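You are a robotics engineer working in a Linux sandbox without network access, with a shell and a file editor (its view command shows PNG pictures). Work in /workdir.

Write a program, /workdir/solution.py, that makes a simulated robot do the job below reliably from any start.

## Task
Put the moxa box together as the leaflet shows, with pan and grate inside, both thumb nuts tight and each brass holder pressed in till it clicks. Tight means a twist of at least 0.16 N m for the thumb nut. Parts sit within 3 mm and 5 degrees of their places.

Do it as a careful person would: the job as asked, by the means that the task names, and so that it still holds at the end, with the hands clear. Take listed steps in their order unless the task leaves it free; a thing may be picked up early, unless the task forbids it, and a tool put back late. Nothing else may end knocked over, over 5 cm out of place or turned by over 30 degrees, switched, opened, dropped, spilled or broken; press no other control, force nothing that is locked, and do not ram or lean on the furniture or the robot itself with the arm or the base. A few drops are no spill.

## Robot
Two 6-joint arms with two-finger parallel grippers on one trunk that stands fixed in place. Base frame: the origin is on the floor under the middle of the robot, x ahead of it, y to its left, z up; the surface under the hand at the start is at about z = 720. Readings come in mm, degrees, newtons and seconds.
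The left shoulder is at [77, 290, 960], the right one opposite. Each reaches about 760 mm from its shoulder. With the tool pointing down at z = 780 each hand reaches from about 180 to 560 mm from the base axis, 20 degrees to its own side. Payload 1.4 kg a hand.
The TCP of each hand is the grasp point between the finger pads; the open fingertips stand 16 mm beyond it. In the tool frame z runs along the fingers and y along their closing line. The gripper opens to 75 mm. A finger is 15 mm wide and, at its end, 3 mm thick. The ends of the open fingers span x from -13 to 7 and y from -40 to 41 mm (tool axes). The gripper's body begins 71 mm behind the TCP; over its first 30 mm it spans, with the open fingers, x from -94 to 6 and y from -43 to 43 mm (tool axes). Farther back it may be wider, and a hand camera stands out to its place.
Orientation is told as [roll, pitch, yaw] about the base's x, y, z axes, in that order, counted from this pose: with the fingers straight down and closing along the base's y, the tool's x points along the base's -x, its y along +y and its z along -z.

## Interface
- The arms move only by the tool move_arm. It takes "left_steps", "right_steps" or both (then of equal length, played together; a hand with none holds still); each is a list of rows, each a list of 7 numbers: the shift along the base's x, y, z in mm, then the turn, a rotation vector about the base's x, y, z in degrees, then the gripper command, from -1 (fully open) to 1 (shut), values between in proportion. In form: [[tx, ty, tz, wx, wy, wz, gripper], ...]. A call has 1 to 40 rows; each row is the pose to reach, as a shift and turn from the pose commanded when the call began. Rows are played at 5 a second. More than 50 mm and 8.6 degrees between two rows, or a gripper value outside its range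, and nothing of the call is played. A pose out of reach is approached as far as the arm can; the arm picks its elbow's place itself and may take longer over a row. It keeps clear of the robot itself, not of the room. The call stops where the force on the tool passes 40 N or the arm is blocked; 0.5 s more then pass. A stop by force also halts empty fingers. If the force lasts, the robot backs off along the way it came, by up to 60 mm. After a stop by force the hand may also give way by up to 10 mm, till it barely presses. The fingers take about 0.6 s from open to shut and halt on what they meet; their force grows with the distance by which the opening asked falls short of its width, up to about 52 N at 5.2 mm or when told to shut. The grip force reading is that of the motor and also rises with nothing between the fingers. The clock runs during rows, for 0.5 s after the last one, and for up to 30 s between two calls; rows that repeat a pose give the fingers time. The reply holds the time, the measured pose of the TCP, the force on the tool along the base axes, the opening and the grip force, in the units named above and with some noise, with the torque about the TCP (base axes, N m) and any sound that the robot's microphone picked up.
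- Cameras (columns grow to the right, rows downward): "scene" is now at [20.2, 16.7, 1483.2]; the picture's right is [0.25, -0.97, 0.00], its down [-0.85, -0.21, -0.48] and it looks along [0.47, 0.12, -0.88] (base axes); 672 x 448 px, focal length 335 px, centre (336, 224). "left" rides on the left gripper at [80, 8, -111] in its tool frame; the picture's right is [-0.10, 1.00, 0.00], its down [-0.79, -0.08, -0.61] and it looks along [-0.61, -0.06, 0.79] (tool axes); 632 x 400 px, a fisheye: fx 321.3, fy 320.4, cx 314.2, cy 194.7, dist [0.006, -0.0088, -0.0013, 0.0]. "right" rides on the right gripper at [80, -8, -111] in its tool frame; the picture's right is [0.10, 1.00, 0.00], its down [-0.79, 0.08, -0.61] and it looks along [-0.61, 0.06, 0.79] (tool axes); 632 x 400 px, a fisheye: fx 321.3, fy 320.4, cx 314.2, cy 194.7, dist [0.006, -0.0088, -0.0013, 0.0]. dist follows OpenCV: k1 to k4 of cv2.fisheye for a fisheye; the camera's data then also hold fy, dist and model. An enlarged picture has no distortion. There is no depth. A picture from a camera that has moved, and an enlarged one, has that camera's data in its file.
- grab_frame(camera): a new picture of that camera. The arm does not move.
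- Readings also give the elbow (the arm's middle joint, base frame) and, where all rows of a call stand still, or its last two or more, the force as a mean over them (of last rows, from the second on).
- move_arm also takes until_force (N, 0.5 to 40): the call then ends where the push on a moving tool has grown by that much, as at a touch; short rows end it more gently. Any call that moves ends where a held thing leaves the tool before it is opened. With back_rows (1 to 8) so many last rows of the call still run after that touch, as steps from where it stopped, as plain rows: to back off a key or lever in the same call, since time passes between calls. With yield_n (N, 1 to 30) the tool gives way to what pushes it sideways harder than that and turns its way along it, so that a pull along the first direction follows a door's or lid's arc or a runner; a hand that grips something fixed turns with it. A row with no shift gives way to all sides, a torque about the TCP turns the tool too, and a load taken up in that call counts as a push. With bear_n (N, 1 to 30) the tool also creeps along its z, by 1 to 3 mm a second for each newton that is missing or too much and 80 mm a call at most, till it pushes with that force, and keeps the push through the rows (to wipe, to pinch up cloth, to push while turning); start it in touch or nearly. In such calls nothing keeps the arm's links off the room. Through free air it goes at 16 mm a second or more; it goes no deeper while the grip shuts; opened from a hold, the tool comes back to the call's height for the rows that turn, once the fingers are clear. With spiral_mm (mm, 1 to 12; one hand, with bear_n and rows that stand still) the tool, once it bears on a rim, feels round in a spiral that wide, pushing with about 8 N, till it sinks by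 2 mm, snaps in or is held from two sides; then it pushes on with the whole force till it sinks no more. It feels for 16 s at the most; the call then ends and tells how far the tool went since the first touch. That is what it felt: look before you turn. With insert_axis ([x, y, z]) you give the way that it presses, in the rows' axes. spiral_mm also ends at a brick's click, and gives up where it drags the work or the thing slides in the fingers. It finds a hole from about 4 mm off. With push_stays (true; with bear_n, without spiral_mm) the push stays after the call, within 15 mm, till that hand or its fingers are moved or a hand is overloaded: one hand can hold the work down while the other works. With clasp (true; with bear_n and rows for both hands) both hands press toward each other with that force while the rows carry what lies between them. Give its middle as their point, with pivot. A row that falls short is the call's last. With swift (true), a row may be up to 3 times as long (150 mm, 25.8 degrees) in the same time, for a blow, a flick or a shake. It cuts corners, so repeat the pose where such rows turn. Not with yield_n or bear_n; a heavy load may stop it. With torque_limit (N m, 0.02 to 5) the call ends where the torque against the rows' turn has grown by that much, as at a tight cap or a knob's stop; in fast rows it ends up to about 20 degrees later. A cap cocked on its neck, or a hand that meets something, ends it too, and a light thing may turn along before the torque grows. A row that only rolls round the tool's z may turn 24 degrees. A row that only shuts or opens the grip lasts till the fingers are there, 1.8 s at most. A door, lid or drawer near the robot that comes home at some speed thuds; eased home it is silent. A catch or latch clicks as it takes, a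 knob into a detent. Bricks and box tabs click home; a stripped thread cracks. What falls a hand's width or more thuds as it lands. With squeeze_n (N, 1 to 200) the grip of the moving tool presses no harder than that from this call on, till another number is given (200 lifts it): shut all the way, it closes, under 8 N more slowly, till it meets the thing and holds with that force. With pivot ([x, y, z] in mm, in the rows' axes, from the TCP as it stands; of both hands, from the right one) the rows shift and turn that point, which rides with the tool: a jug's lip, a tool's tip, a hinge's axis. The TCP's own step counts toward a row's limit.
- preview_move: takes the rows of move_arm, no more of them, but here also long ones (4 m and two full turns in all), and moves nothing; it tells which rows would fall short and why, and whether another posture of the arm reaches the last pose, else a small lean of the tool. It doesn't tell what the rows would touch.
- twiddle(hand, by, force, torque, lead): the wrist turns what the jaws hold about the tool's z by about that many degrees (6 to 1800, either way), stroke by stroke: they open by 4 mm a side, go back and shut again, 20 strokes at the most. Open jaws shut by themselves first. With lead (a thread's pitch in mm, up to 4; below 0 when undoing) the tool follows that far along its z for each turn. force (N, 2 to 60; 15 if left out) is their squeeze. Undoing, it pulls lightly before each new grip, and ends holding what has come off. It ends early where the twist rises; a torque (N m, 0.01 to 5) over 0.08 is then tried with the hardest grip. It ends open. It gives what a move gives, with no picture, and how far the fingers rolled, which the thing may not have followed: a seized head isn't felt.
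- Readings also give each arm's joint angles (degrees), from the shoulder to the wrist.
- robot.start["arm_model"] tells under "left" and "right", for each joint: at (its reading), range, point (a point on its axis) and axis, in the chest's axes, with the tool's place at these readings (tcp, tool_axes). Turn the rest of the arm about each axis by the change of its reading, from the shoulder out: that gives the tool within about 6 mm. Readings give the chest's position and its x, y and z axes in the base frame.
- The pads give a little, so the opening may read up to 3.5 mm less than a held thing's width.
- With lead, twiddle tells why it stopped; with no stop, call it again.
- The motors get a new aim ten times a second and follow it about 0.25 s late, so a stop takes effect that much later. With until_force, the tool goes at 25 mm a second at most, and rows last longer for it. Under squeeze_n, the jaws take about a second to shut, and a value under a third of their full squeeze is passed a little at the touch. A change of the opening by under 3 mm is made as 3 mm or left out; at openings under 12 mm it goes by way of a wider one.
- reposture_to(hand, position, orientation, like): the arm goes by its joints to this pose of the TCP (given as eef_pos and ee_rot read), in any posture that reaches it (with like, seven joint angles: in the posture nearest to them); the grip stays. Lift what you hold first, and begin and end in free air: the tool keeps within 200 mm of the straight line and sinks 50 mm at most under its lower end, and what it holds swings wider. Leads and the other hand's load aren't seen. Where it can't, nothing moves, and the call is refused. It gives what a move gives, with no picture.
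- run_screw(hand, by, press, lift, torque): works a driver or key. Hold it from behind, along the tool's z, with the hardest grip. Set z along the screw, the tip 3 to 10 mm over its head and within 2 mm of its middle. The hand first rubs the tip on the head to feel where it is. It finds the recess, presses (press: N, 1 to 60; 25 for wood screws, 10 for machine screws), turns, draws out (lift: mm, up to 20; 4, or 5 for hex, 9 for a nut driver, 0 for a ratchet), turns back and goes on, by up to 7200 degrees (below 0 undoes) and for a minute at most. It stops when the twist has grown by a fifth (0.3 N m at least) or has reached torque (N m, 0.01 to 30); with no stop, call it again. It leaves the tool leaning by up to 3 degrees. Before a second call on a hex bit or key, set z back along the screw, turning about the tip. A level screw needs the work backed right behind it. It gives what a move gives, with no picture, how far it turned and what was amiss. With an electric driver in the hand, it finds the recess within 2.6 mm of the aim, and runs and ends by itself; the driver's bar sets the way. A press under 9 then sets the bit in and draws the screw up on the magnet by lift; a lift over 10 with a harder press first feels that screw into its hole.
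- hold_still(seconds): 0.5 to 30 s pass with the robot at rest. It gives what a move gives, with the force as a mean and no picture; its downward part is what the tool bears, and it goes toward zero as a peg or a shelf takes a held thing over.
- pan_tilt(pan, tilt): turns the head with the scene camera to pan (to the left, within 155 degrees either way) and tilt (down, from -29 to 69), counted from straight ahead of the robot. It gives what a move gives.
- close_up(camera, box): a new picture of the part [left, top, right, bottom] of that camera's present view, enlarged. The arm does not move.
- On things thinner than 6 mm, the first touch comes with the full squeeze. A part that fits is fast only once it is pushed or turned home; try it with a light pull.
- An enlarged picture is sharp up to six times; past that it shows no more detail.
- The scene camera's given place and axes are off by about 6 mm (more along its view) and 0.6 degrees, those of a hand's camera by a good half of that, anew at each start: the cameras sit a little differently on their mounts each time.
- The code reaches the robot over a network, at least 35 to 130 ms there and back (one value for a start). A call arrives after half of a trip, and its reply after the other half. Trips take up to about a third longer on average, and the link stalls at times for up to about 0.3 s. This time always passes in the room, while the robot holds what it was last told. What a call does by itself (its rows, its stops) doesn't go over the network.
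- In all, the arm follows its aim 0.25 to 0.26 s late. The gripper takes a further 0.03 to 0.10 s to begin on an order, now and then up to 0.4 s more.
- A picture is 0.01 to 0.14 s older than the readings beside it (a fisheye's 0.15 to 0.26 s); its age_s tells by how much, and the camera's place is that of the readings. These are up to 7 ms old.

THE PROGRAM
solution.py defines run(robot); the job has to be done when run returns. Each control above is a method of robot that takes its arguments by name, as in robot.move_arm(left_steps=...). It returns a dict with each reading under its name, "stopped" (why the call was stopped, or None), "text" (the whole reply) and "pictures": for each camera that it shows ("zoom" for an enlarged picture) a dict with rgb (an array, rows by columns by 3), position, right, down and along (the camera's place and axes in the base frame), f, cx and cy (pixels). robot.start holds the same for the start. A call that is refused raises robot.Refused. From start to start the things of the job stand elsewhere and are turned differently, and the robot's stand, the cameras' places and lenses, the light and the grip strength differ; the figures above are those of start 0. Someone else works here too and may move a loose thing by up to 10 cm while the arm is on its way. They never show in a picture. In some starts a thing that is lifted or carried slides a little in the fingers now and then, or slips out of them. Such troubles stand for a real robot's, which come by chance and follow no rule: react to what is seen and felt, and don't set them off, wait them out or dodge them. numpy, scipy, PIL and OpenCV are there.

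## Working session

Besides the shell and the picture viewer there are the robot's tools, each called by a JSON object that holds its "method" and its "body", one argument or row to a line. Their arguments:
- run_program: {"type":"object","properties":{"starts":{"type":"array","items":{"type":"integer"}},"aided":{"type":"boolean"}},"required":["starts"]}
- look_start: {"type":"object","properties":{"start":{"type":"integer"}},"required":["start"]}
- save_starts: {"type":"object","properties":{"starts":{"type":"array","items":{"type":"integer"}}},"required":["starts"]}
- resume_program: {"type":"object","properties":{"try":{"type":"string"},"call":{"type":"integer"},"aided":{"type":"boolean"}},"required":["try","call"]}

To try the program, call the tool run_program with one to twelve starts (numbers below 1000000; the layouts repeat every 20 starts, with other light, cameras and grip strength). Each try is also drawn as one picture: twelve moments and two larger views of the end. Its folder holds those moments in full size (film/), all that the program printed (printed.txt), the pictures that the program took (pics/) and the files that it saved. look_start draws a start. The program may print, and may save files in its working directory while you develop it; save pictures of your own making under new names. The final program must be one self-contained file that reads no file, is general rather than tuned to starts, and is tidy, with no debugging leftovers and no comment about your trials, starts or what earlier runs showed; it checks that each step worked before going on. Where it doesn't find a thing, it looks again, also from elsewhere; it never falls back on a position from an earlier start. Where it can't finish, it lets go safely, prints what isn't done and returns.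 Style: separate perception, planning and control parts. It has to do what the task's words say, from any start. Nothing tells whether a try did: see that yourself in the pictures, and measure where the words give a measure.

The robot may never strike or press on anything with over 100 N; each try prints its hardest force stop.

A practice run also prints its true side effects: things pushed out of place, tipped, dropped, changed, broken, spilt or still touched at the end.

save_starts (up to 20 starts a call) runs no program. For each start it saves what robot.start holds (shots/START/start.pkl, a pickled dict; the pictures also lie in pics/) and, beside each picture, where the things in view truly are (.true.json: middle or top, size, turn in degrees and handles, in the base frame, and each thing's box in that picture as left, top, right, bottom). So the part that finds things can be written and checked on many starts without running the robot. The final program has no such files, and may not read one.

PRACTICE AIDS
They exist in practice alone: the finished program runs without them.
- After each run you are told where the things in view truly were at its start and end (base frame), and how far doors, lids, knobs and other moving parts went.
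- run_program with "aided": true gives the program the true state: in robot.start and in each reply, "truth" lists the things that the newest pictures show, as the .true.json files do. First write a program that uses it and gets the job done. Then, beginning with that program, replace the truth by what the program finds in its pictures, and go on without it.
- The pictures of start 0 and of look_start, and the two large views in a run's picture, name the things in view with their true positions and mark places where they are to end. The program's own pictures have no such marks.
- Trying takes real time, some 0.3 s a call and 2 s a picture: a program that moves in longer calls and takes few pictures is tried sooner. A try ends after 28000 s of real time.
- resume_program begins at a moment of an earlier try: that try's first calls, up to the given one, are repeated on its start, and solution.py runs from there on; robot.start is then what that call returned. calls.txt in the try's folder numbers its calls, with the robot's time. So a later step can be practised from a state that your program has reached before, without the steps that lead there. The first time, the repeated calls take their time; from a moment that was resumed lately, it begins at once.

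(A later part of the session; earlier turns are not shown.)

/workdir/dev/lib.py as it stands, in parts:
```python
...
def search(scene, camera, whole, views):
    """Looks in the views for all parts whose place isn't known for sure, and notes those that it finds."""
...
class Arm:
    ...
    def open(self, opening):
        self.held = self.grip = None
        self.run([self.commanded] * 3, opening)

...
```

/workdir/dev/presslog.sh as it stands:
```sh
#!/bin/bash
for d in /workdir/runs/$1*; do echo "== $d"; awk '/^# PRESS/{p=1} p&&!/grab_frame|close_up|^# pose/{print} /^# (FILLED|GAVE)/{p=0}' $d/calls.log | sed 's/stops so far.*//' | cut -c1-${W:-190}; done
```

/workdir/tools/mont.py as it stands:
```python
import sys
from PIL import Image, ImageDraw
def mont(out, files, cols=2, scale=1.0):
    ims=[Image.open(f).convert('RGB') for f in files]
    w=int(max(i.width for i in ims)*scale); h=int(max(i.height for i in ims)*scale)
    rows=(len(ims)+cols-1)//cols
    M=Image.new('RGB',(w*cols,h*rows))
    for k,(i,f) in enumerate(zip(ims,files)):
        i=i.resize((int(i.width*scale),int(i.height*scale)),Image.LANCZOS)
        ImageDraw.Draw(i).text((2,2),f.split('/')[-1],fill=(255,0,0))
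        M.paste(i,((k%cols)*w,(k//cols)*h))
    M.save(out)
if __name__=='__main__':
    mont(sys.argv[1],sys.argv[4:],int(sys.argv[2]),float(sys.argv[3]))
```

```bash
cd /workdir; grep -n -B8 -A6 "stopped" runs/037_start43/calls.log | cut -c1-330 | head -30; echo; grep -B12 -A3 "met something" runs/037_start206/calls.log | grep -v "grab_frame\|close_up" | cut -c1-200;  grep -B10 -A3 "met something" runs/037_start34/calls.log | grep -v "grab_frame\|close_up" | cut -c1-200
```

```text
500-376 grab_frame {'camera': 'left'}
501-# pose True rest [-0.8  0.2  0.7] [0.11 0.09 0.28]
502-377 t825.7 left 13 {} [594.3, 114.5, 828.9] [0.0, -30.4, -12.6] F [0.0, 0.3, -0.2] M [-0.01, -0.01, -0.02] w 3.5 0.0 
503-378 t828.9 left 13 {} [596.8, 113.7, 833.5] [0.1, -31.0, -12.7] F [0.4, -0.4, 0.0] M [0.05, 0.04, 0.0] w 3.5 0.1 
504-# settle [-0.9  0.4 -2.1] [ 0.1  0.3 -0.1] lag [ 0.1  0.3 -0.3 -0.  -0.1 -0. ]
505-379 t830.6 left 6 {} [597.6, 113.6, 822.5] [0.1, -31.0, -12.7] F [0.0, -0.5, 0.6] M [0.01, -0.01, -0.01] w 3.5 0.0 
506-380 t832.4 left 6 {} [599.6, 112.7, 819.6] [-0.1, -31.6, -12.6] F [1.7, -0.3, 3.5] M [-0.03, -0.01, -0.03] w 3.5 0.1 
507-# lower short 4.5 [-3.5  1.2]
508:381 t834.4 left 14 {} [597.6, 114.4, 815.4] [-0.5, -30.8, -11.9] F [0.6, -0.7, 1.5] M [0.0, -0.04, 0.02] w 1.6 0.1 stopped in row 8 (left hand): the force on the tool passed its limit at 40 N (the readings are from after the stop); the commanded pose is now the measured one heard: snap stops so far: 1, the hardest at 40 N st
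509-382 t835.4 left 2 {} [597.3, 114.9, 815.0] [-0.4, -30.6, -12.1] F [0.9, -0.5, 1.1] M [-0.02, 0.03, 0.04] w 0.0 39.6  stops so far: 1, the hardest at 40 N
510-383 t837.9 left 10 {} [592.8, 116.8, 849.2] [-0.1, -28.7, -12.3] F [1.1, -0.4, 0.1] M [0.01, -0.03, -0.05] w 0.0 39.6  stops so far: 1, the hardest at 40 N
511-# press True 0.0
512-384 grab_frame {'camera': 'left'}
513-# pose True rest [-0.8 -0.7  0.4] [0.07 0.21 0.26]
514-385 close_up {'camera': 'left', 'box': [204, 0, 414, 210]}

151 t203.9 left 9 {} [561.5, 77.9, 865.4] [-0.5, -23.1, -29.8] F [-0.2, 0.5, 0.2] M [0.0, -0.02, 0.02] w 33.1 0.0 
# pose True rest [-0.1 -0.2 -0.3] [ 0.06 -0.1  -0.18]
# seated thumb nut OK m0.82 n88 moved [-0.1 -0.8  0.5] [ 0.3 -0.4  0. ] err[-0.1 -0.8  0.5] tilt 0.4/0 yaw -90.0/76.0
# TURN l mb nut [567.  70.] t0 g0.2 pick az38 ln40 c2.2+0.5 -> seat az-82 ln40 c0.9+0.5 bend34 120
154 t209.4 left 17 {} [564.2, 72.8, 871.3] [2.9, -38.3, 35.8] F [-0.4, -0.4, 0.5] M [0.02, 0.04, 0.01] w 36.1 0.0 
# pose True rest [ 0.7  0.8 -0.1] [0.24 0.1  0.07]
156 t213.0 left 13 {} [563.3, 70.0, 845.1] [2.0, -38.5, 36.1] F [-3.3, 2.8, -0.6] M [-0.05, -0.06, 0.01] w 36.1 0.0 
# settle [ 0.3 -0.   0.4] [ 0.2  0.1 -0. ] lag [ 0.1 -0.3  0.1 -0.2 -0.2 -0.1]
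157 t215.0 left 7 {} [565.1, 69.6, 829.4] [1.2, -38.8, 36.7] F [0.5, -0.6, 0.1] M [0.02, 0.0, -0.03] w 36.1 0.0 
# MISHAP the left fingers met something on their way down
158 t216.0 left 2 {} [564.3, 69.5, 827.5] [1.5, -38.8, 36.5] F [-0.8, 2.3, -0.3] M [-0.01, 0.01, -0.02] w 36.1 0.1 
159 t217.1 left 3 {} [564.3, 69.5, 827.6] [1.4, -38.8, 36.5] F [0.2, 0.0, -0.2] M [-0.03, -0.01, 0.0] w 36.1 0.0 
160 t219.9 left 11 {} [563.1, 70.1, 880.3] [1.6, -38.7, 36.4] F [-3.4, 2.1, 0.0] M [0.0, -0.02, -0.02] w 36.1 0.1 
--
267 t518.2 left 10 {} [563.6, 232.2, 867.2] [-0.7, -22.1, -14.7] F [0.6, 0.5, -0.3] M [-0.02, 0.03, 0.0] w 33.1 0.2 
# pose True rest [-0.3 -0.7 -0.6] [-0.13 -0.2  -0.14]
# seated thumb nut OK m0.84 n87 moved [ 1.   0.2 -0.8] [-0.1 -0.3  0. ] err[ 0.9  0.2 -0.8] tilt 0.3/0 yaw -90.0/-167.0
# TURN l mb nut [566. 228.] t0 g0.2 pick az68 ln30 c1.6+0.5 -> seat az-82 ln30 c1.4+0.5 bend33 150
270 t524.5 left 17 {} [566.1, 226.8, 872.7] [3.0, -29.1, 65.9] F [-0.8, 0.3, 0.3] M [-0.05, 0.01, -0.03] w 36.9 0.0 
# pose True rest [-0.4  1.4  0.3] [0.12 0.11 0.09]
272 t527.8 left 13 {} [566.9, 224.0, 847.9] [2.3, -29.0, 66.2] F [-1.3, 0.9, 0.1] M [0.03, -0.03, 0.04] w 36.9 0.0 
# settle [-0.4 -0.1 -1. ] [0.1 0.1 0. ] lag [ 0.1 -0.3  0.1 -0.2 -0.2 -0.1]
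273 t529.8 left 7 {} [569.2, 223.6, 830.8] [1.6, -29.1, 66.6] F [0.4, 0.5, 1.8] M [-0.01, 0.01, 0.01] w 36.9 0.1 
# MISHAP the left fingers met something on their way down
274 t530.8 left 2 {} [569.3, 223.4, 830.9] [1.6, -29.1, 66.6] F [-0.9, 0.4, -0.8] M [0.0, 0.01, 0.01] w 36.9 0.0 
275 t531.9 left 3 {} [569.4, 223.4, 830.9] [1.6, -29.1, 66.6] F [-0.6, 0.4, 0.3] M [-0.01, 0.0, 0.02] w 36.9 0.1 
276 t534.7 left 11 {} [568.8, 222.2, 887.0] [1.4, -29.2, 66.6] F [-0.4, -0.5, 0.0] M [-0.03, 0.01, 0.01] w 36.9 0.0 
# pose True rest [ 1.1 -1.7  0.8] [ 0.02  0.39 -0.04]
# seated thumb nut OK m0.84 n88 moved [ 1.5 -0.9  0.5] [-0.1  0.1  0. ] err[ 2.5 -0.9  0.5] tilt 0.2/0 yaw -90.0/-90.0
# TURN l mb nut [560. 277.] t0 g0.1 pick az75 ln20 c1.9+0.6 -> seat az-75 ln20 c1.0+0.6 bend35 150
294 t558.2 left 15 {} [563.9, 274.9, 871.0] [2.6, -22.4, 70.6] F [1.4, -0.5, -0.3] M [0.01, 0.0, 0.01] w 37.0 0.1 
# pose True rest [ 1.4 -0.4  0.5] [0.09 0.5  0.29]
296 t561.5 left 13 {} [564.1, 271.5, 850.7] [2.1, -22.6, 70.4] F [-0.8, 0.1, -0.4] M [0.03, 0.0, -0.01] w 37.0 0.1 
# settle [-0.5  0.6 -1.6] [-0.2  0.1  0.2] lag [ 0.1 -0.3  0.1 -0.2 -0.2 -0.1]
297 t563.4 left 7 {} [566.8, 272.3, 833.3] [1.5, -22.8, 70.8] F [0.0, 0.0, 0.0] M [0.03, 0.01, -0.01] w 37.0 0.1 
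# MISHAP the left fingers met something on their way down
298 t564.4 left 2 {} [567.2, 271.8, 834.5] [1.7, -22.7, 70.6] F [-0.2, -0.1, -0.7] M [0.02, -0.01, -0.03] w 37.0 0.0 
299 t565.5 left 3 {} [567.2, 271.8, 834.4] [1.7, -22.7, 70.6] F [-1.6, -0.3, -0.5] M [-0.04, 0.0, -0.01] w 37.0 0.0 
300 t568.3 left 11 {} [566.9, 272.4, 889.8] [1.8, -22.7, 70.6] F [0.2, -0.2, 0.6] M [-0.02, -0.02, -0.01] w 37.0 0.1 
```

```bash
cd /workdir; awk -F'[][ ]' '$2>=85 && $2<=140' runs/037_start34/printed.txt | grep -v "pose True" | cut -c1-170; awk '$1>=106 && $1<=122' runs/037_start34/calls.log | grep -v "^#\|grab_frame\|close_up" | cut -c1-180
```

```text
[85 t109] seated pan OK m0.93 n82 moved [1.  0.9 0.2] [-0.2  0.1 -0. ] err[-0.  -0.1  0.2] tilt 0.2/0 yaw -90.0/90.0
[86 t114] FILLED pan
[86 t114] CHECKPOINT 0
[93 t114] survey 12 []
[93 t114] PLAN l grate [384. 548.] t0 g0.3 pick az15 ln20 c0.0+0.7 -> seat az15 ln20 c0.0+0.5 bend50
[95 t119] find grate OK m0.48 n155 moved [19.1 -5.  -0.4] [ 0.3 -0.1 -0.5] err[-0.9 60.  -1. ] tilt 0.2/0 yaw -90.5/-90.0
[95 t119] MISHAP the grate lies otherwise than it seemed
[106 t127] survey 12 []
[106 t127] PLAN l grate [403. 543.] t0 g0.3 pick az-30 ln20 c0.2+0.7 -> seat az-30 ln20 c0.0+0.5 bend51
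[108 t132] find grate OK m0.48 n138 moved [ 1.4  0.4 -0.1] [-1.4  0.8 -0.5] err[ 0.5 60.4 -1.1] tilt 1.5/0 yaw -91.0/-90.0
[111 t141] settle [ 0.4 -0.1 -0.6] [-0.1  0.   0.1] lag [ 0.3  0.2  0.2 -0.1 -0.2 -0.1]
[113 t144] MISHAP the grate isn't in the fingers as it should be
[125 t152] survey 12 []
[125 t152] PLAN l grate [404. 484.] t0 g0.3 pick az0 ln20 c0.0+0.7 -> seat az0 ln20 c0.0+0.5 bend52
[127 t158] find grate OK m0.89 n139 moved [ 0.3 -0.3 -0.3] [ 0.3 -0.  -0. ] err[ 0.2  0.5 -1. ] tilt 0.2/0 yaw -90.3/-90.0
[129 t165] settle [-0.6  0.1  0.6] [-0.1 -0.2  0.1] lag [ 0.2  0.3 -0.  -0.1 -0.2 -0. ]
[134 t175] held grate OK m0.80 n191 moved [-1.6 -0.   0.7] [-0.   0.1 -0. ] err[ 0.4  0.  -0.4] tilt 0.3/0 yaw -90.6/-90.0
[134 t175] held grate OK m0.80 n191 moved [-0. -0.  0.] [0. 0. 0.] err[ 0.4 -0.  -0.4] tilt 0.3/0 yaw -90.6/-90.0
[136 t182] settle [-0.1  0.4  0.2] [-0.1  0.   0.2] lag [ 0.2  0.4  0.1 -0.1 -0.3 -0.1]
[140 t188] lower short -0.2 [-0.6  0. ]
107 t131.5 left 12 {} [409.3, 546.5, 801.4] [1.6, -16.2, -33.9] F [0.3, -0.5, -0.3] M [0.03, 0.0, -0.04] w 27.5 0.0 
109 t134.9 left 13 {} [412.1, 546.4, 771.0] [0.0, -16.0, -34.4] F [-0.5, -1.4, 0.6] M [0.0, 0.02, 0.0] w 27.5 0.1 
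110 t138.1 left 13 {} [411.7, 546.2, 771.2] [-0.2, -16.0, -33.8] F [0.7, -0.5, 0.2] M [0.03, -0.01, -0.03] w 27.5 0.0 
111 t141.2 left 13 {} [410.6, 547.1, 772.1] [-0.1, -16.0, -34.1] F [-0.4, 0.2, -0.7] M [-0.01, 0.02, 0.0] w 27.5 0.2 
112 t142.8 left 5 {} [410.6, 547.5, 758.4] [0.0, -16.1, -34.1] F [0.8, 0.9, 0.5] M [-0.02, -0.02, 0.0] w 27.5 0.0 
113 t144.2 left 3 {'squeeze_n': 200} [410.1, 546.4, 756.3] [-0.4, -16.0, -33.7] F [-0.5, -0.1, 0.3] M [0.02, 0.0, 0.0] w 0.0 42.2 
114 t145.1 left 2 {} [410.1, 545.9, 756.3] [-0.5, -16.0, -33.7] F [-0.9, -0.7, 0.8] M [0.03, 0.01, 0.0] w 0.0 42.2 
115 t146.3 left 3 {} [410.5, 545.4, 756.7] [-0.4, -16.0, -33.8] F [0.3, -0.3, 0.4] M [0.01, 0.01, -0.01] w 8.0 0.1 
116 t149.0 left 11 {} [409.1, 544.8, 808.2] [-0.9, -15.8, -33.6] F [-0.4, 1.0, -0.1] M [0.0, -0.01, 0.02] w 8.0 0.0 
117 t152.1 left 12 {} [239.3, 526.8, 1030.2] [3.0, -6.9, 15.4] F [0.4, -0.5, -0.7] M [-0.04, -0.04, 0.03] w 8.0 0.0 
```

```bash
cd /workdir; awk -F'[][ ]' '$2>=583 && $2<=625' runs/037_start43/printed.txt | grep -v "pose True" | cut -c1-170; awk -F'[][ ]' '$2>=372 && $2<=425' runs/037_start210/printed.txt | grep -v "pose True" | cut -c1-170; awk '$1>=380 && $1<=386 || $1>=402 && $1<=407' runs/037_start210/calls.log | grep -v "^#\|grab_frame\|close_up" | cut -c1-200
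```

```text
[584 t1162] survey 2 []
[584 t1162] PLAN l  stick [ 476. -168.] t0 g0.2 pick az-44 ln45 c0.0+0.3 -> seat az-15 ln45 c0.0+0.5 bend93
[587 t1169] find moxa stick OK m0.81 n166 moved [ 0.  -0.1  0.4] [-0.   0.2 -0. ] err[ 0.2 -0.3  0.2] tilt 0.1/0 yaw -90.0/-90.0
[590 t1179] settle [-0.5 -0.5  1.6] [-0.   0.1  0.1] lag [ 0.2  0.3  0.2 -0.3 -0.2 -0. ]
[595 t1191] held moxa stick FAIL m0.36 n81 moved [ 2.7 -0.5 -8.2] [2.5 9.7 3. ] err[ 2.3 -0.9 16.8] tilt 8.6/1 yaw -58.6/-60.0
[595 t1191] held moxa stick FAIL m0.37 n83 moved [ 1.7 -0.2 -7.4] [1.7 8.1 1.7] err[ 1.  -0.4 17.3] tilt 6.9/1 yaw -60.1/-60.0
[595 t1191] MISHAP the moxa stick doesn't show in the hand
[600 t1206] settle [ -5.8   6.  -14.6] [1.8 1.7 0. ] lag [ 0.1  1.7  1.   1.1 -0.3 -0.2]
[601 t1207] lower short 22.0 [-5.   6.2]
[618 t1224] survey 2 []
[618 t1224] PLAN r  stick [ 476. -168.] t0 g0.4 pick az22 ln55 c0.0+0.3 -> seat az45 ln55 c0.0+0.5 bend43
[621 t1229] find moxa stick OK m0.87 n150 moved [-0.3  0.4  0.5] [-0.1  0.5  0. ] err[-0.3  0.3  0.3] tilt 0.1/0 yaw -90.0/-89.0
[622 t1233] settle [-0.4 -0.1 -0.9] [ 0.   0.4 -0. ] lag [ 0.1  0.3  0.1 -0.2 -0.2 -0.1]
[377 t858] survey 7 []
[377 t858] PLAN l holder [ 328. -251.] t0 g0.4 pick az-66 ln40 c0.0+0.2 -> seat az-15 ln40 c0.0+1.0 bend67
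[380 t868] find brass holder OK m0.83 n149 moved [-0.7  0.5  1.2] [ 0.   0.2 -0. ] err[-1.   0.2  1.1] tilt 0.3/0 yaw -90.1/-95.0
[381 t873] settle [0.6 0.  0.3] [-0.2  0.  -0.1] lag [ 0.1  0.3  0.1 -0.2 -0.2 -0.1]
[385 t880] MISHAP the left arm was stopped: stopped in row 10 (left hand): the held thing left the tool; the commanded pose is now the measured one
[399 t895] survey 7 []
[399 t895] PLAN l holder [ 325. -247.] t0 g0.3 pick az-24 ln50 c0.1+0.2 -> seat az-30 ln50 c0.1+1.0 bend78
[402 t906] find brass holder OK m0.83 n159 moved [0.1 0.4 0.6] [-0.1 -0.2 -0. ] err[0.2 0.2 0.5] tilt 0.2/0 yaw -90.1/-88.0
[403 t911] settle [0.9 0.  0.5] [0.2 0.  0. ] lag [ 0.1  0.3  0.1 -0.2 -0.2 -0.1]
[406 t916] MISHAP the left arm was stopped: stopped in row 10 (left hand): the held thing left the tool; the commanded pose is now the measured one
[420 t931] survey 7 []
[420 t931] PLAN l holder [ 324. -242.] t0 g0.3 pick az-106 ln50 c0.2+0.2 -> seat az-30 ln50 c0.1+1.0 bend78
[422 t942] pose False rest [-0.1 -0.1 -0. ] [ 0.02 -0.01 -0.03]
[423 t942] find brass holder OK m0.85 n155 moved [-0.7 -0.1  0.2] [-0.1  0.3  0. ] err[-1.   0.1  0. ] tilt 0.3/0 yaw -90.1/-92.0
[424 t947] settle [ 0.3 -0.1  2. ] [-0.3  0.  -0.1] lag [ 0.1  0.3  0.1 -0.2 -0.2 -0.1]
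381 t873.1 left 13 {} [341.6, -241.2, 776.3] [-0.5, -35.6, -71.9] F [-0.3, 0.2, 0.2] M [0.0, 0.01, 0.0] w 43.5 0.1 
382 t874.8 left 5 {} [341.8, -241.8, 763.4] [-0.4, -35.8, -72.0] F [-0.4, -0.1, 0.4] M [-0.01, -0.01, -0.04] w 43.5 0.0 
383 t875.9 left 2 {} [341.3, -241.7, 762.2] [-0.4, -35.8, -72.0] F [-0.6, -0.7, -0.1] M [0.03, -0.03, -0.02] w 43.5 0.0 
384 t877.4 left 3 {'squeeze_n': 200} [341.9, -242.2, 762.4] [-0.8, -36.1, -71.7] F [0.2, 0.3, 2.2] M [0.08, 0.03, -0.01] w 27.8 49.7 
385 t879.9 left 10 {} [341.1, -241.1, 802.7] [-1.0, -35.8, -71.7] F [1.0, -1.1, -1.0] M [-0.02, -0.02, 0.0] w 0.0 38.3 stopped in row 10 (left hand): the held thing left the tool; the commanded pose i
386 t881.6 left 5 {} [340.5, -240.6, 801.2] [-1.0, -35.6, -71.7] F [0.0, -1.3, 0.9] M [0.01, -0.01, -0.02] w 0.0 38.1 
403 t910.6 left 13 {} [335.5, -239.1, 772.3] [6.0, -44.2, -34.3] F [-1.0, 3.5, 0.4] M [-0.02, -0.01, -0.02] w 42.9 0.1 
404 t912.3 left 5 {} [336.2, -238.5, 757.5] [6.2, -44.0, -34.3] F [-1.4, 0.5, 0.5] M [0.01, -0.02, -0.02] w 42.9 0.1 
405 t913.8 left 3 {'squeeze_n': 200} [336.4, -238.8, 757.7] [6.2, -44.1, -34.3] F [-0.2, -0.2, 0.6] M [-0.02, 0.0, -0.01] w 27.8 50.2 
406 t916.1 left 10 {} [336.4, -237.3, 798.4] [6.5, -43.7, -34.5] F [0.7, 0.1, -2.1] M [-0.03, -0.04, 0.01] w 0.0 36.8 stopped in row 10 (left hand): the held thing left the tool; the commanded pose is
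407 t917.7 left 5 {} [335.9, -237.7, 797.5] [6.5, -43.7, -34.6] F [0.7, 1.0, 0.8] M [-0.01, -0.01, -0.01] w 0.0 36.3 
```

```bash
cd /workdir; awk '$1>=588 && $1<=606' runs/037_start43/calls.log | grep -v "^#\|grab_frame\|close_up" | sed 's/stops so far.*//' | cut -c1-200; ls runs/037_start43/ov | grep 0595; python3 - <<'EOF'
import re,glob,collections
import numpy as np
D=collections.defaultdict(list)
for f in glob.glob('/workdir/runs/0[23][0-9]_*/printed.txt'):
    for l in open(f):
        m=re.search(r'\] find (.*) (OK|FAIL) m([\d.-]+) n(\d+).*err\[([^\]]*)\]',l)
        if m: D[m[1]].append((float(m[3]),np.linalg.norm(np.array(m[5].split(),float)),m[2],f.split('/')[-2]))
for k,v in D.items():
    good=sorted(a for a,e,o,f in v if e<4);bad=sorted((a,round(e),o) for a,e,o,f in v if e>=4)
    print(k,len(good),'lowest good',good[:8],'\n   bad',[b for b in bad if b[0]>0.3])
EOF
```

```text
588 t1172.8 left 13 {} [476.5, -167.6, 837.0] [-0.7, -41.3, -40.5] F [-0.4, 0.6, 0.4] M [0.01, 0.0, 0.0] w 30.1 0.0  
589 t1176.0 left 13 {} [478.1, -168.7, 836.8] [-1.2, -40.8, -39.9] F [1.7, -2.5, -0.1] M [0.06, 0.01, -0.01] w 30.1 0.1  
590 t1179.1 left 13 {} [478.2, -167.4, 835.0] [-0.8, -41.1, -40.4] F [-0.2, -0.4, 0.0] M [0.0, -0.02, 0.01] w 30.1 0.1  
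591 t1181.5 left 9 {} [478.7, -168.7, 805.7] [-0.8, -41.2, -40.4] F [-1.9, 2.3, 1.2] M [0.0, 0.01, 0.0] w 30.1 0.0  
592 t1184.0 left 6 {'squeeze_n': 12} [477.8, -167.8, 801.4] [-1.1, -40.6, -40.2] F [-0.6, -0.1, 1.1] M [0.0, -0.03, 0.0] w 17.1 10.7  
593 t1186.5 left 10 {} [476.2, -166.0, 839.0] [-1.0, -39.9, -40.3] F [0.5, 0.5, -0.8] M [0.0, 0.0, -0.03] w 16.7 8.6  
594 t1191.1 left 17 {} [534.5, 192.0, 907.4] [-1.2, -41.9, -12.1] F [0.9, -0.7, 1.0] M [0.04, 0.03, 0.0] w 16.7 8.0  
596 t1192.9 left 5 {} [534.5, 192.2, 907.2] [-1.3, -41.8, -12.0] F [0.1, -0.3, 0.8] M [-0.01, 0.02, 0.0] w 16.7 8.4  
597 t1195.5 left 10 {} [533.2, 192.2, 943.2] [-1.3, -41.1, -11.8] F [0.8, 0.7, -1.2] M [0.0, -0.04, -0.03] w 16.7 8.6  
598 t1199.2 left 15 {} [477.1, -163.7, 861.7] [-1.0, -41.1, -40.5] F [-1.3, 1.9, -0.2] M [0.0, 0.0, 0.0] w 16.7 8.8  
599 t1202.5 left 14 {} [482.0, -172.0, 829.0] [-0.6, -43.1, -40.6] F [-0.4, 1.6, 2.5] M [0.06, -0.02, -0.01] w 16.7 8.3  
600 t1205.7 left 13 {} [483.7, -172.3, 828.1] [-1.1, -43.7, -40.2] F [0.3, 1.1, 3.8] M [0.03, 0.0, -0.01] w 16.7 7.8  
601 t1207.4 left 6 {} [483.3, -172.9, 827.2] [-1.5, -43.4, -39.8] F [-1.8, 1.9, 4.6] M [-0.06, -0.09, -0.02] w 16.7 7.8  
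602 t1208.5 left 2 {} [483.6, -173.6, 828.1] [-1.8, -43.6, -39.7] F [-2.2, 3.7, -0.5] M [-0.03, 0.0, -0.01] w 16.7 8.4  
603 t1209.8 left 3 {} [484.1, -172.3, 828.3] [-1.7, -43.4, -39.6] F [-0.7, 0.4, 0.1] M [-0.06, 0.02, 0.02] w 25.7 0.0  
604 t1212.6 left 11 {} [482.2, -171.7, 879.9] [-1.5, -42.8, -39.9] F [0.5, -0.3, 0.3] M [-0.02, 0.02, -0.02] w 25.7 0.1  
605 t1213.5 left 2 {} [482.6, -171.3, 880.6] [-1.5, -42.7, -39.9] F [0.0, 0.2, 0.3] M [0.0, -0.02, -0.06] w 25.7 0.1  
606 t1214.7 left 3 {} [482.6, -171.3, 880.7] [-1.5, -42.8, -39.9] F [-0.7, 0.0, -0.5] M [-0.02, -0.01, 0.01] w 25.7 0.0  
0595_63_held.jpg
0595_64_held.jpg
pan 31 lowest good [0.72, 0.76, 0.76, 0.77, 0.78, 0.78, 0.78, 0.79] 
   bad [(0.33, 87, 'FAIL')]
grate 35 lowest good [0.79, 0.8, 0.83, 0.83, 0.83, 0.85, 0.86, 0.86] 
   bad [(0.48, 60, 'OK'), (0.48, 60, 'OK'), (0.54, 29, 'OK'), (0.55, 29, 'OK')]
lid 39 lowest good [0.87, 0.87, 0.87, 0.88, 0.88, 0.88, 0.88, 0.89] 
   bad []
thumb nut 104 lowest good [0.56, 0.64, 0.65, 0.65, 0.66, 0.66, 0.68, 0.7] 
   bad [(0.67, 58, 'OK'), (0.71, 4, 'OK'), (0.74, 5, 'OK'), (0.75, 5, 'OK'), (0.81, 5, 'OK')]
brass holder 228 lowest good [0.62, 0.64, 0.67, 0.68, 0.68, 0.68, 0.7, 0.73] 
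   bad [(0.34, 14, 'FAIL'), (0.35, 14, 'FAIL'), (0.41, 7, 'OK'), (0.41, 67, 'FAIL'), (0.86, 8, 'OK'), (0.91, 4, 'OK'), (0.92, 112, 'FAIL')]
moxa stick 173 lowest good [0.57, 0.62, 0.63, 0.66, 0.67, 0.68, 0.69, 0.7] 
   bad [(0.41, 25, 'OK'), (0.43, 26, 'OK')]
```

```bash
cd /workdir; python3 tools/mont.py v/a.png 1 0.7 runs/037_start43/ov/0595_63_held.jpg; cat src/40_survey.py
```

```text
# ======================================================================================
# Perception: finding the board and the loose parts
# ======================================================================================

TABLE_HEIGHT = 720.0
WORK_AREA = np.array([[-275.0, -600], [290, 560]])      # corners on the table, from the board's middle
CELL = 2.5


def balanced(rgb, seen):
    """Colours with the light's cast taken out; walls and table are nearly grey."""
    shown = rgb[seen]
    bright = shown[(shown.min(1) > np.percentile(shown.min(1), 60)) & (shown.max(1) < 252)]
    return rgb / np.median(bright / bright[:, 1:2], axis=0) if len(bright) > 100 else rgb


def find_board(view):
    """The rough pose of the green work board, or None."""
    r, g, b = np.moveaxis(balanced(cv2.blur(view.rgb, (3, 3)), view.hidden == 0), -1, 0)
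    green = (g - (r + b) / 2 > 0.06 * g) & (g > r) & (g > 45) & (view.hidden == 0)
    green = cv2.morphologyEx(green.astype(np.uint8), cv2.MORPH_OPEN, np.ones((3, 3)))
    count, labels, stats, _ = cv2.connectedComponentsWithStats(green)
    large = [k for k in range(1, count) if stats[k, cv2.CC_STAT_AREA] > 400]
    if not large:
        return None
    points = view.on_level(np.argwhere(np.isin(labels, large))[:, ::-1], TABLE_HEIGHT + 14)
    middle, size, angle = cv2.minAreaRect(points[:, :2].astype(np.float32))
    if abs(min(size) - 320) > 40 or abs(max(size) - 860) > 70:
        return None
    return pose(rot_z(wrap(rad(angle if size[0] < size[1] else angle + 90), np.pi)), (*middle, TABLE_HEIGHT))


class Chart:
    """What pictures from one eye show of the work area, laid out flat."""

    def __init__(self, views, scene):
        xs, ys = (np.arange(a, b, CELL) for a, b in WORK_AREA.T)
        self.points = apply(scene.pose, np.stack(np.broadcast_arrays(xs[None], ys[:, None], 16.0), -1))
        self.eye, self.yaw = views[0].eye, heading(scene.pose[:, 0])
        rgb, self.seen = np.zeros(self.points.shape, np.float32), np.zeros(self.points.shape[:2], bool)
        for view in views:
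            pixels = view.project(self.points)
            shown = view.shows(pixels, 1)
            rgb[shown] = view.sample(cv2.blur(view.rgb, (2, 2)), pixels + 0.5)[shown]
            self.seen |= shown
        self.rgb = balanced(rgb, self.seen).astype(np.float32) if self.seen.any() else rgb

    def cue(self, shape):
        """From 0 to 1, how much each cell has the colour that marks a shape."""
        r, g, b = np.moveaxis(self.rgb + 6, -1, 0)
        bright, warm = self.rgb.max(2) + 6, (r - b) / r
        around = cv2.morphologyEx(bright, cv2.MORPH_CLOSE, np.ones((21, 21)))
        cue = {PAN: lambda: np.minimum((0.3 - warm) * 8, (0.09 - (2 * g - r - b) / (2 * g)) * 25),
               GRATE: lambda: (0.6 - bright / np.median(bright[self.seen])) * 5,
               LID: lambda: (warm - 0.2) * 8,
               NUT: lambda: np.minimum((0.7 - bright / around) * 4, (0.45 - warm) * 6),
               HOLDER: lambda: (warm - 0.5) * 4,
               STICK: lambda: ((g - r) / g - 0.2) * 6}[shape]()
        return np.clip(cue, 0, 1) * self.seen

    def peaks(self, score, least, apart):
        """The cells, best first, that beat all others within so many mm."""
        size = int(2 * apart / CELL) | 1
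        cells = np.argwhere((score > least) & (score >= cv2.dilate(score, np.ones((size, size)))))
        return sorted(map(tuple, cells), key=lambda cell: -score[cell])

    def spots(self, shape):
        """Where small parts of a shape may be, best first; each with no known heading."""
        blur = {STICK: 3, NUT: 8, HOLDER: 11}[shape] / CELL
        score = cv2.GaussianBlur(self.cue(shape).astype(np.float32), (0, 0), blur)
        return [(self.points[cell], None) for cell in self.peaks(score, 0.3 if shape is NUT else 0.15, 12)]

    def rectangles(self, shape):
        """Where a plate may be, and its heading, best first."""
        tones = self.rgb @ TONES
        dx, dy = (cv2.Sobel(tones, cv2.CV_32F, *order) / 4 for order in ((1, 0), (0, 1)))
        xx, xy, yy = ((a * b).sum(2) for a, b in ((dx, dx), (dx, dy), (dy, dy)))
        inner = cv2.erode(self.seen.astype(np.uint8), np.ones((3, 3)))
        half, cue = shape.solids[0].outline.half / CELL, self.cue(shape).astype(np.float32)
        grid = np.stack(np.meshgrid(*[np.arange(-50, 51)] * 2), -1)
        yaws, scores = rad(np.arange(0, 180, 6)), []
        for yaw in yaws:
            local, score = grid @ rot_z(yaw)[:2, :2], 1.0
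            for k, (c, s) in enumerate(rot_z(yaw)[:2, :2].T):
                square = np.sqrt(np.maximum(c * c * xx + 2 * c * s * xy + s * s * yy, 0))
                steps = np.clip((square - 0.7 * np.sqrt(xx + yy)) / 4, 0, 1).astype(np.float32) * inner
                steps = cv2.dilate(steps, np.ones((3, 3)))
                for sign in (-1, 1):
                    side = (abs(local[..., k] - sign * half[k]) < 0.8) & (abs(local[..., 1 - k]) < half[1 - k])
                    score = score * (0.1 + cv2.filter2D(steps, -1, side / side.sum()))
            inside = np.all(abs(local) < half, axis=-1)
            scores.append(np.abs(score) ** 0.25 * (0.3 + 0.7 * cv2.filter2D(cue, -1, inside / inside.sum())))
        best, turn = np.max(scores, 0), np.argmax(scores, 0)
        return [(self.points[cell], self.yaw + yaws[turn[cell]]) for cell in self.peaks(best, 0.3, 25)]


def postures(shape, yaw):
    """The ways in which a part may have come to rest."""
    if shape in PLATES:
        return [rot_z(yaw)]
    tilts = {NUT: {0: 1, 45: 8, 90: 12}, HOLDER: {0: 1, 180: 1, 81: 14}, STICK: {0: 1, 180: 1, 90: 24}}[shape]
    return [rot_z(2 * np.pi * k / n) @ rot_y(rad(tilt)) for tilt, n in tilts.items() for k in range(n)]


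def rested(scene, body, *but):
    """The body let down on what is under it; a plate may tip over an edge."""
    if body.shape not in PLATES:
        under = scene.heights(body.middle + raised(Disc(8).rim(9)[0], 0), *but).max()
        return body.at(shifted(body.pose, UP * (under - body.skin[:, 2].min())))
    half = body.shape.solids[0].outline.half - 3
    local = raised(np.array(list(itertools.product(*np.linspace(-half, half, 13).T))), 0)
    under = scene.heights(apply(body.pose, local), *but)
    plane = linprog([0, 0, 1], -np.c_[local[:, :2], np.ones(len(local))], -under, bounds=(None, None)).x
    R = body.pose[:3, :3] @ rot_between(UP, unit(np.r_[-plane[:2], 1]))
    return body.at(pose(R, (*body.pose[:2, 3], plane[2])))


def levelled(body):
    """A plate laid flat, with its heading kept; other parts stay as they are."""
    return body.at(pose(rot_z(heading(body.pose[:, 0])), body.pose[:3, 3])) if body.shape in PLATES else body


def mark_of(shape):
    """The point in a shape that its colour marks."""
    return UP * {STICK: 18}.get(shape, shape.solids[0].high / 2 if shape in PLATES else shape.height / 2)


def guesses(scene, shape, eye, point, yaw, *but):
    """The resting poses of a part whose mark lies on the ray from the eye through a point."""
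    mark, ray, found = mark_of(shape), unit(point - eye), []
    first_hit = eye[2] + ray[2] * min(cast(scene.bodies(*but), eye, ray[None])[0][0], norm(point - eye) + 50)
    for R, level in itertools.product(postures(shape, yaw), {round(first_hit), TABLE_HEIGHT, TABLE_HEIGHT + 14}):
        level -= (shape.skin @ R[2] - mark @ R[2]).min()
        for _ in range(2):
            at = eye + ray * (level - eye[2]) / ray[2]
            body = rested(scene, Body(shape, pose(R, at - R @ mark)), *but)
            level = apply(body.pose, mark)[2]
        steady = not 0.5 < body.tilt < 1 or np.ptp(scene.heights(body.middle + raised(Disc(40).rim(9)[0], 0), *but)) > 5
        if abs(level - at[2]) < 3 and steady and not any(np.allclose(body.pose, b.pose, atol=0.2) for b in found):
            found.append(body)
    return [body for body in found if shape in PLATES or scene.has_room(body, *but)]


def resting_doubt(body, shift):
    """The covariance of the pose of a part that was seen to rest somewhere."""
    if body.shape in PLATES:
        return spreads([shift, shift, 0.3], [0.3 + (body.tilt > 0.03)] * 2 + [4])
    standing = abs(body.axis[2]) > 0.995
    return spreads([shift, shift, 0.3 if standing else 0.8], 0.5 if standing else [4, 4, 12])


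def merit(fit):
    """How well a fit shows a part; most parts stand upright."""
    return fit.match * min(1, fit.count / 36) + 0.06 * (fit.pose[2, 2] > 0.995)


def identify(scene, views, bodies, *but):
    """The guess that fits the views best, with its match."""
    others = scene.bodies(*but)

    def tried(body, search, rounds):
        fit = fit_body(views, body, others, resting_doubt(body, 0.7 * search), search, rounds)
        return merit(fit), body.at(fit.pose)

    rough = sorted((tried(body, 9, 2) for body in bodies), key=lambda pair: -pair[0])
    return max((tried(rested(scene, levelled(body), *but), 3, 2) for _, body in rough[:4]), key=lambda pair: pair[0])


def credit(scene, view, body):
    """From 0 to 1, how far what its edges suggest is borne out by a part's colours, or by a plate's place."""
    if body.shape in PLATES:
        return 0.55 if on_wood(scene, view.eye, body.middle) else 1.0
    return np.clip((filling(view, body, scene.bodies()) - 0.05) / 0.2, 0, 1)


def in_stands(scene, camera, whole):
    """Notes the sticks that stand in their stands."""
    for stand in scene.stands:
        stick = Body(STICK, stand.pose)
        if scene.missing(STICK) and all(body.distance(stick.middle) > 3 for body in scene.loose):
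            fit = fit_body([camera.zoom(whole, stick.skin, 6)], stick, scene.bodies(), spreads([1, 1, 0.5], 2), 4)
            if fit.match > 0.4 and fit.count > 15:
                scene.note(stick.at(fit.pose), fit.match)


def in_holes(scene, camera, whole):
    """What may be a holder that has fallen into one of the lid's holes, with its match."""
    for seat in scene.seats:
        if seat.shape is HOLDER and scene.host(seat) and not seat.part:
            upright, caught = scene.goal(seat, seat.proud), scene.goal(seat, 9.5)
            askew = [caught.at(turned(caught.pose, rot_z(rad(azimuth)) @ rot_y(rad(tilt)), caught.middle))
                     for tilt in (18, 36) for azimuth in range(0, 360, 45)]
            views = [camera.zoom(whole, np.vstack([body.skin for body in askew]), 3 if whole.fisheye else 6)]
            fit = max((fit_body(views, body, scene.bodies(), spreads(2.5, 8), 6) for body in (upright, *askew)),
                      key=merit)
            yield merit(fit) * credit(scene, views[0], upright.at(fit.pose)), upright.at(fit.pose)


def sightings(scene, camera, whole, chart, shape):
    """What may be a part of this shape, with its match, in the order of promise."""
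    marks = chart.rectangles(shape) if shape in PLATES else chart.spots(shape)
    for wooden in (False, True):
        if wooden and shape is HOLDER:
            yield from in_holes(scene, camera, whole)
        for point, yaw in (mark for mark in marks if on_wood(scene, chart.eye, mark[0]) == wooden):
            bodies = [] if explained(scene, shape, chart.eye, point) else guesses(scene, shape, chart.eye, point, yaw)
            if bodies:
                view = camera.zoom(whole, np.vstack([body.skin for body in bodies]), 3 if whole.fisheye else 6)
                match, body = identify(scene, [view], bodies)
                yield match * credit(scene, view, body), body


def search(scene, camera, whole, views):
    """Looks in the views for all parts whose place isn't known for sure, and notes those that it finds."""
    earlier = [(match, body) for body, match in scene.loose.items() if match < SURE]
    scene.forget_doubtful()
    in_stands(scene, camera, whole)
    wanted = [shape for shape in (LID, GRATE, PAN, HOLDER, NUT, STICK) if scene.missing(shape)]
    chart = Chart(views, scene) if wanted else None
    for shape in wanted:
        doubtful = []
        for match, body in sightings(scene, camera, whole, chart, shape):
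            if match < SURE or not scene.note(body, match):
                doubtful.append((match, body))
            if not scene.missing(shape) or len(doubtful) > 9:
                break
        for match, body in sorted(doubtful + earlier, key=lambda pair: -pair[0]):
            if match > 0.3 and body.shape is shape:
                scene.note(body, match)


def known_round(scene, eye, point, diameter):
    """The finishes and shapes of the known things that the eye should see round a point."""
    bodies = scene.bodies()
    _, looks, index = cast(bodies, eye, unit(point + raised(Disc(diameter).rim(9)[0], 0) - eye))
    return looks, [bodies[k].shape for k in index if k >= 0]


def explained(scene, shape, eye, point):
    """Whether a thing that is known already accounts for what shows at a point."""
    looks, shapes = known_round(scene, eye, point, 8)
    return (np.sum(looks[:, :3].max(1) < 120) if shape is NUT else shapes.count(shape)) > len(looks) / 2


def on_wood(scene, eye, point):
    """Whether wood is known to be at a point; its colour and its holes can pass for small parts."""
    looks, shapes = known_round(scene, eye, point, 30)
    return sum(shape in (BOX, LID) for shape in shapes) > len(looks) / 2


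def still_there(scene, views, body, least):
    """Whether the views bear a body out, or don't show its place."""
    fit = fit_body(views, body, scene.bodies(body), spreads(1, 1.5), 3, 2)
    return fit.match > least or fit.count < 8


def survey(scene, head):
    """Brings the list of loose parts up to date with the head's camera."""
    whole = head.frame()
    corners = apply(scene.pose, list(itertools.product(*WORK_AREA.T, [0])))
    views = head.tiles(whole, corners)
    scene.forget_doubtful()
    scene.loose = {body: match for body, match in scene.loose.items()
                   if still_there(scene, views, body, 0.25 if match == CONFIRMED else 0.4)}
    search(scene, head, whole, views)
```

View /workdir/v/a.png

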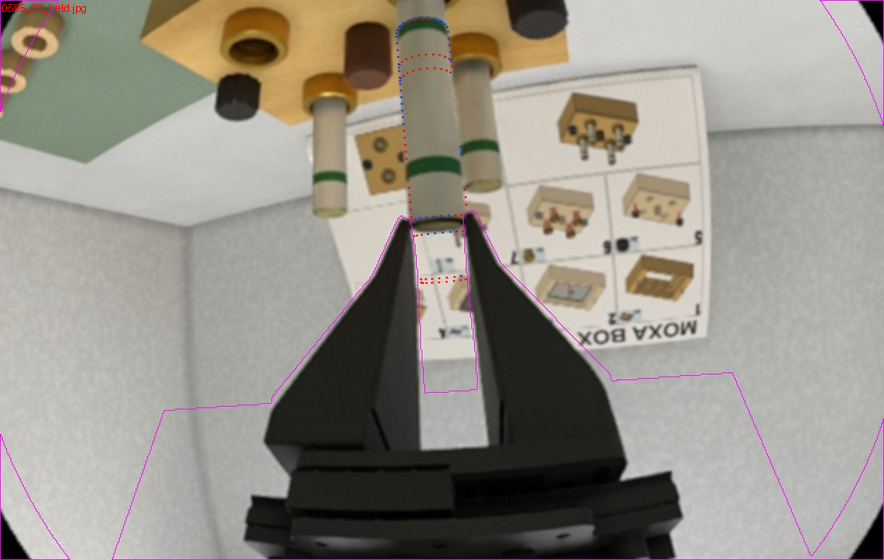

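```bash
cd /workdir; python3 - <<'EOF'
import re,glob,collections
import numpy as np
D=collections.defaultdict(list)
for f in glob.glob('/workdir/runs/02[5-9]_*/printed.txt')+glob.glob('/workdir/runs/03[0-9]_*/printed.txt'):
    for l in open(f):
        m=re.search(r'^\[(\d+) .*\] held (.*) (OK|FAIL) m([\d.-]+) n(\d+) moved \[([^\]]*)\] \[([^\]]*)\].*err\[([^\]]*)\]',l)
        if m: D[m[2]].append((float(m[4]),np.linalg.norm(np.array(m[8].split(),float)),m[3],f.split('/')[-2]+':'+m[1],np.linalg.norm(np.array(m[6].split(),float))))
for k,v in D.items():
    good=sorted(a for a,e,o,f,d in v if e<4);bad=sorted((a,round(e),o,f) for a,e,o,f,d in v if e>=4)
    print(k,len(good),'lowest good',good[:8],'moved',np.sort([d for a,e,o,f,d in v if e<4])[-5:].round(),'\n   bad',bad[:12])
EOF
sed -n '/^def fit_body/,/^def /p' src/30_fit.py
```

```text
pan 70 lowest good [0.75, 0.75, 0.82, 0.84, 0.84, 0.84, 0.84, 0.85] moved [3. 3. 4. 4. 4.] 
   bad []
grate 66 lowest good [0.73, 0.73, 0.77, 0.77, 0.78, 0.78, 0.78, 0.78] moved [2. 2. 2. 2. 2.] 
   bad []
lid 76 lowest good [0.78, 0.79, 0.79, 0.79, 0.79, 0.79, 0.8, 0.8] moved [2. 2. 2. 2. 2.] 
   bad []
thumb nut 312 lowest good [0.0, 0.0, 0.65, 0.66, 0.66, 0.71, 0.71, 0.71] moved [4. 4. 5. 5. 6.] 
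   bad [(0.71, 10, 'OK', '029_start5:227'), (0.73, 4, 'OK', '029_start5:143'), (0.73, 4, 'OK', '029_start5:154'), (0.73, 4, 'OK', '029_start5:160'), (0.73, 12, 'OK', '030_start9:348'), (0.73, 12, 'OK', '030_start9:353'), (0.74, 4, 'OK', '029_start5:137'), (0.74, 8, 'OK', '029_start5:226'), (0.75, 4, 'OK', '029_start5:149'), (0.75, 4, 'OK', '029_start5:165'), (0.75, 4, 'OK', '029_start5:192'), (0.75, 5, 'OK', '029_start5:170')]
brass holder 681 lowest good [0.47, 0.47, 0.48, 0.48, 0.51, 0.52, 0.52, 0.53] moved [6. 6. 6. 6. 7.] 
   bad [(0.43, 5, 'OK', '027_start35:455'), (0.48, 6, 'OK', '030_start7:540'), (0.51, 5, 'OK', '030_start9:701'), (0.52, 6, 'OK', '027_start27:346'), (0.52, 6, 'OK', '027_start35:447'), (0.52, 6, 'OK', '030_start7:498'), (0.52, 6, 'OK', '030_start7:510'), (0.53, 4, 'OK', '029_start9:607'), (0.53, 4, 'OK', '037_start204:557'), (0.53, 5, 'OK', '027_start35:466'), (0.53, 5, 'OK', '036_start24:359'), (0.53, 6, 'OK', '026_start132:501')]
moxa stick 332 lowest good [0.28, 0.4, 0.41, 0.43, 0.43, 0.43, 0.43, 0.44] moved [ 7.  8.  9. 10. 10.] 
   bad [(0.0, 6, 'FAIL', '030_start5:1533'), (0.0, 6, 'FAIL', '030_start5:1533'), (0.36, 17, 'FAIL', '037_start43:595'), (0.37, 17, 'FAIL', '037_start43:595'), (0.64, 5, 'OK', '030_start5:1528'), (0.64, 5, 'OK', '030_start5:1528'), (0.72, 5, 'OK', '037_start210:683'), (0.75, 5, 'OK', '037_start210:682'), (0.76, 5, 'OK', '026_start90:501'), (0.78, 5, 'OK', '027_start29:496'), (0.8, 5, 'OK', '026_start90:502'), (0.91, 4, 'OK', '026_start178:518')]
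def fit_body(views, body, others, doubt, search, rounds=3):
    """Fits a body's pose to views; doubt is the covariance of its pose, search how far to look in mm."""
    T, about = body.pose, body.middle
    scale = max(view.scale(about) for view in views)
    for reach in np.geomspace(max(search * scale, 3.0), 3.0, rounds):
        edge_sets = [Edges(view, reach, *expected_edges(view, [body.at(T)], others)) for view in views]
        step, information = solve_step(edge_sets, about, doubt, step_between(body.pose, T, about), reach)
        T = moved(T, step, about)
    return Fit(T, information, *mean_match(edge_sets, step, about, max(1.0, 0.4 * scale)))


def unlikeness(rgb, looks):
```

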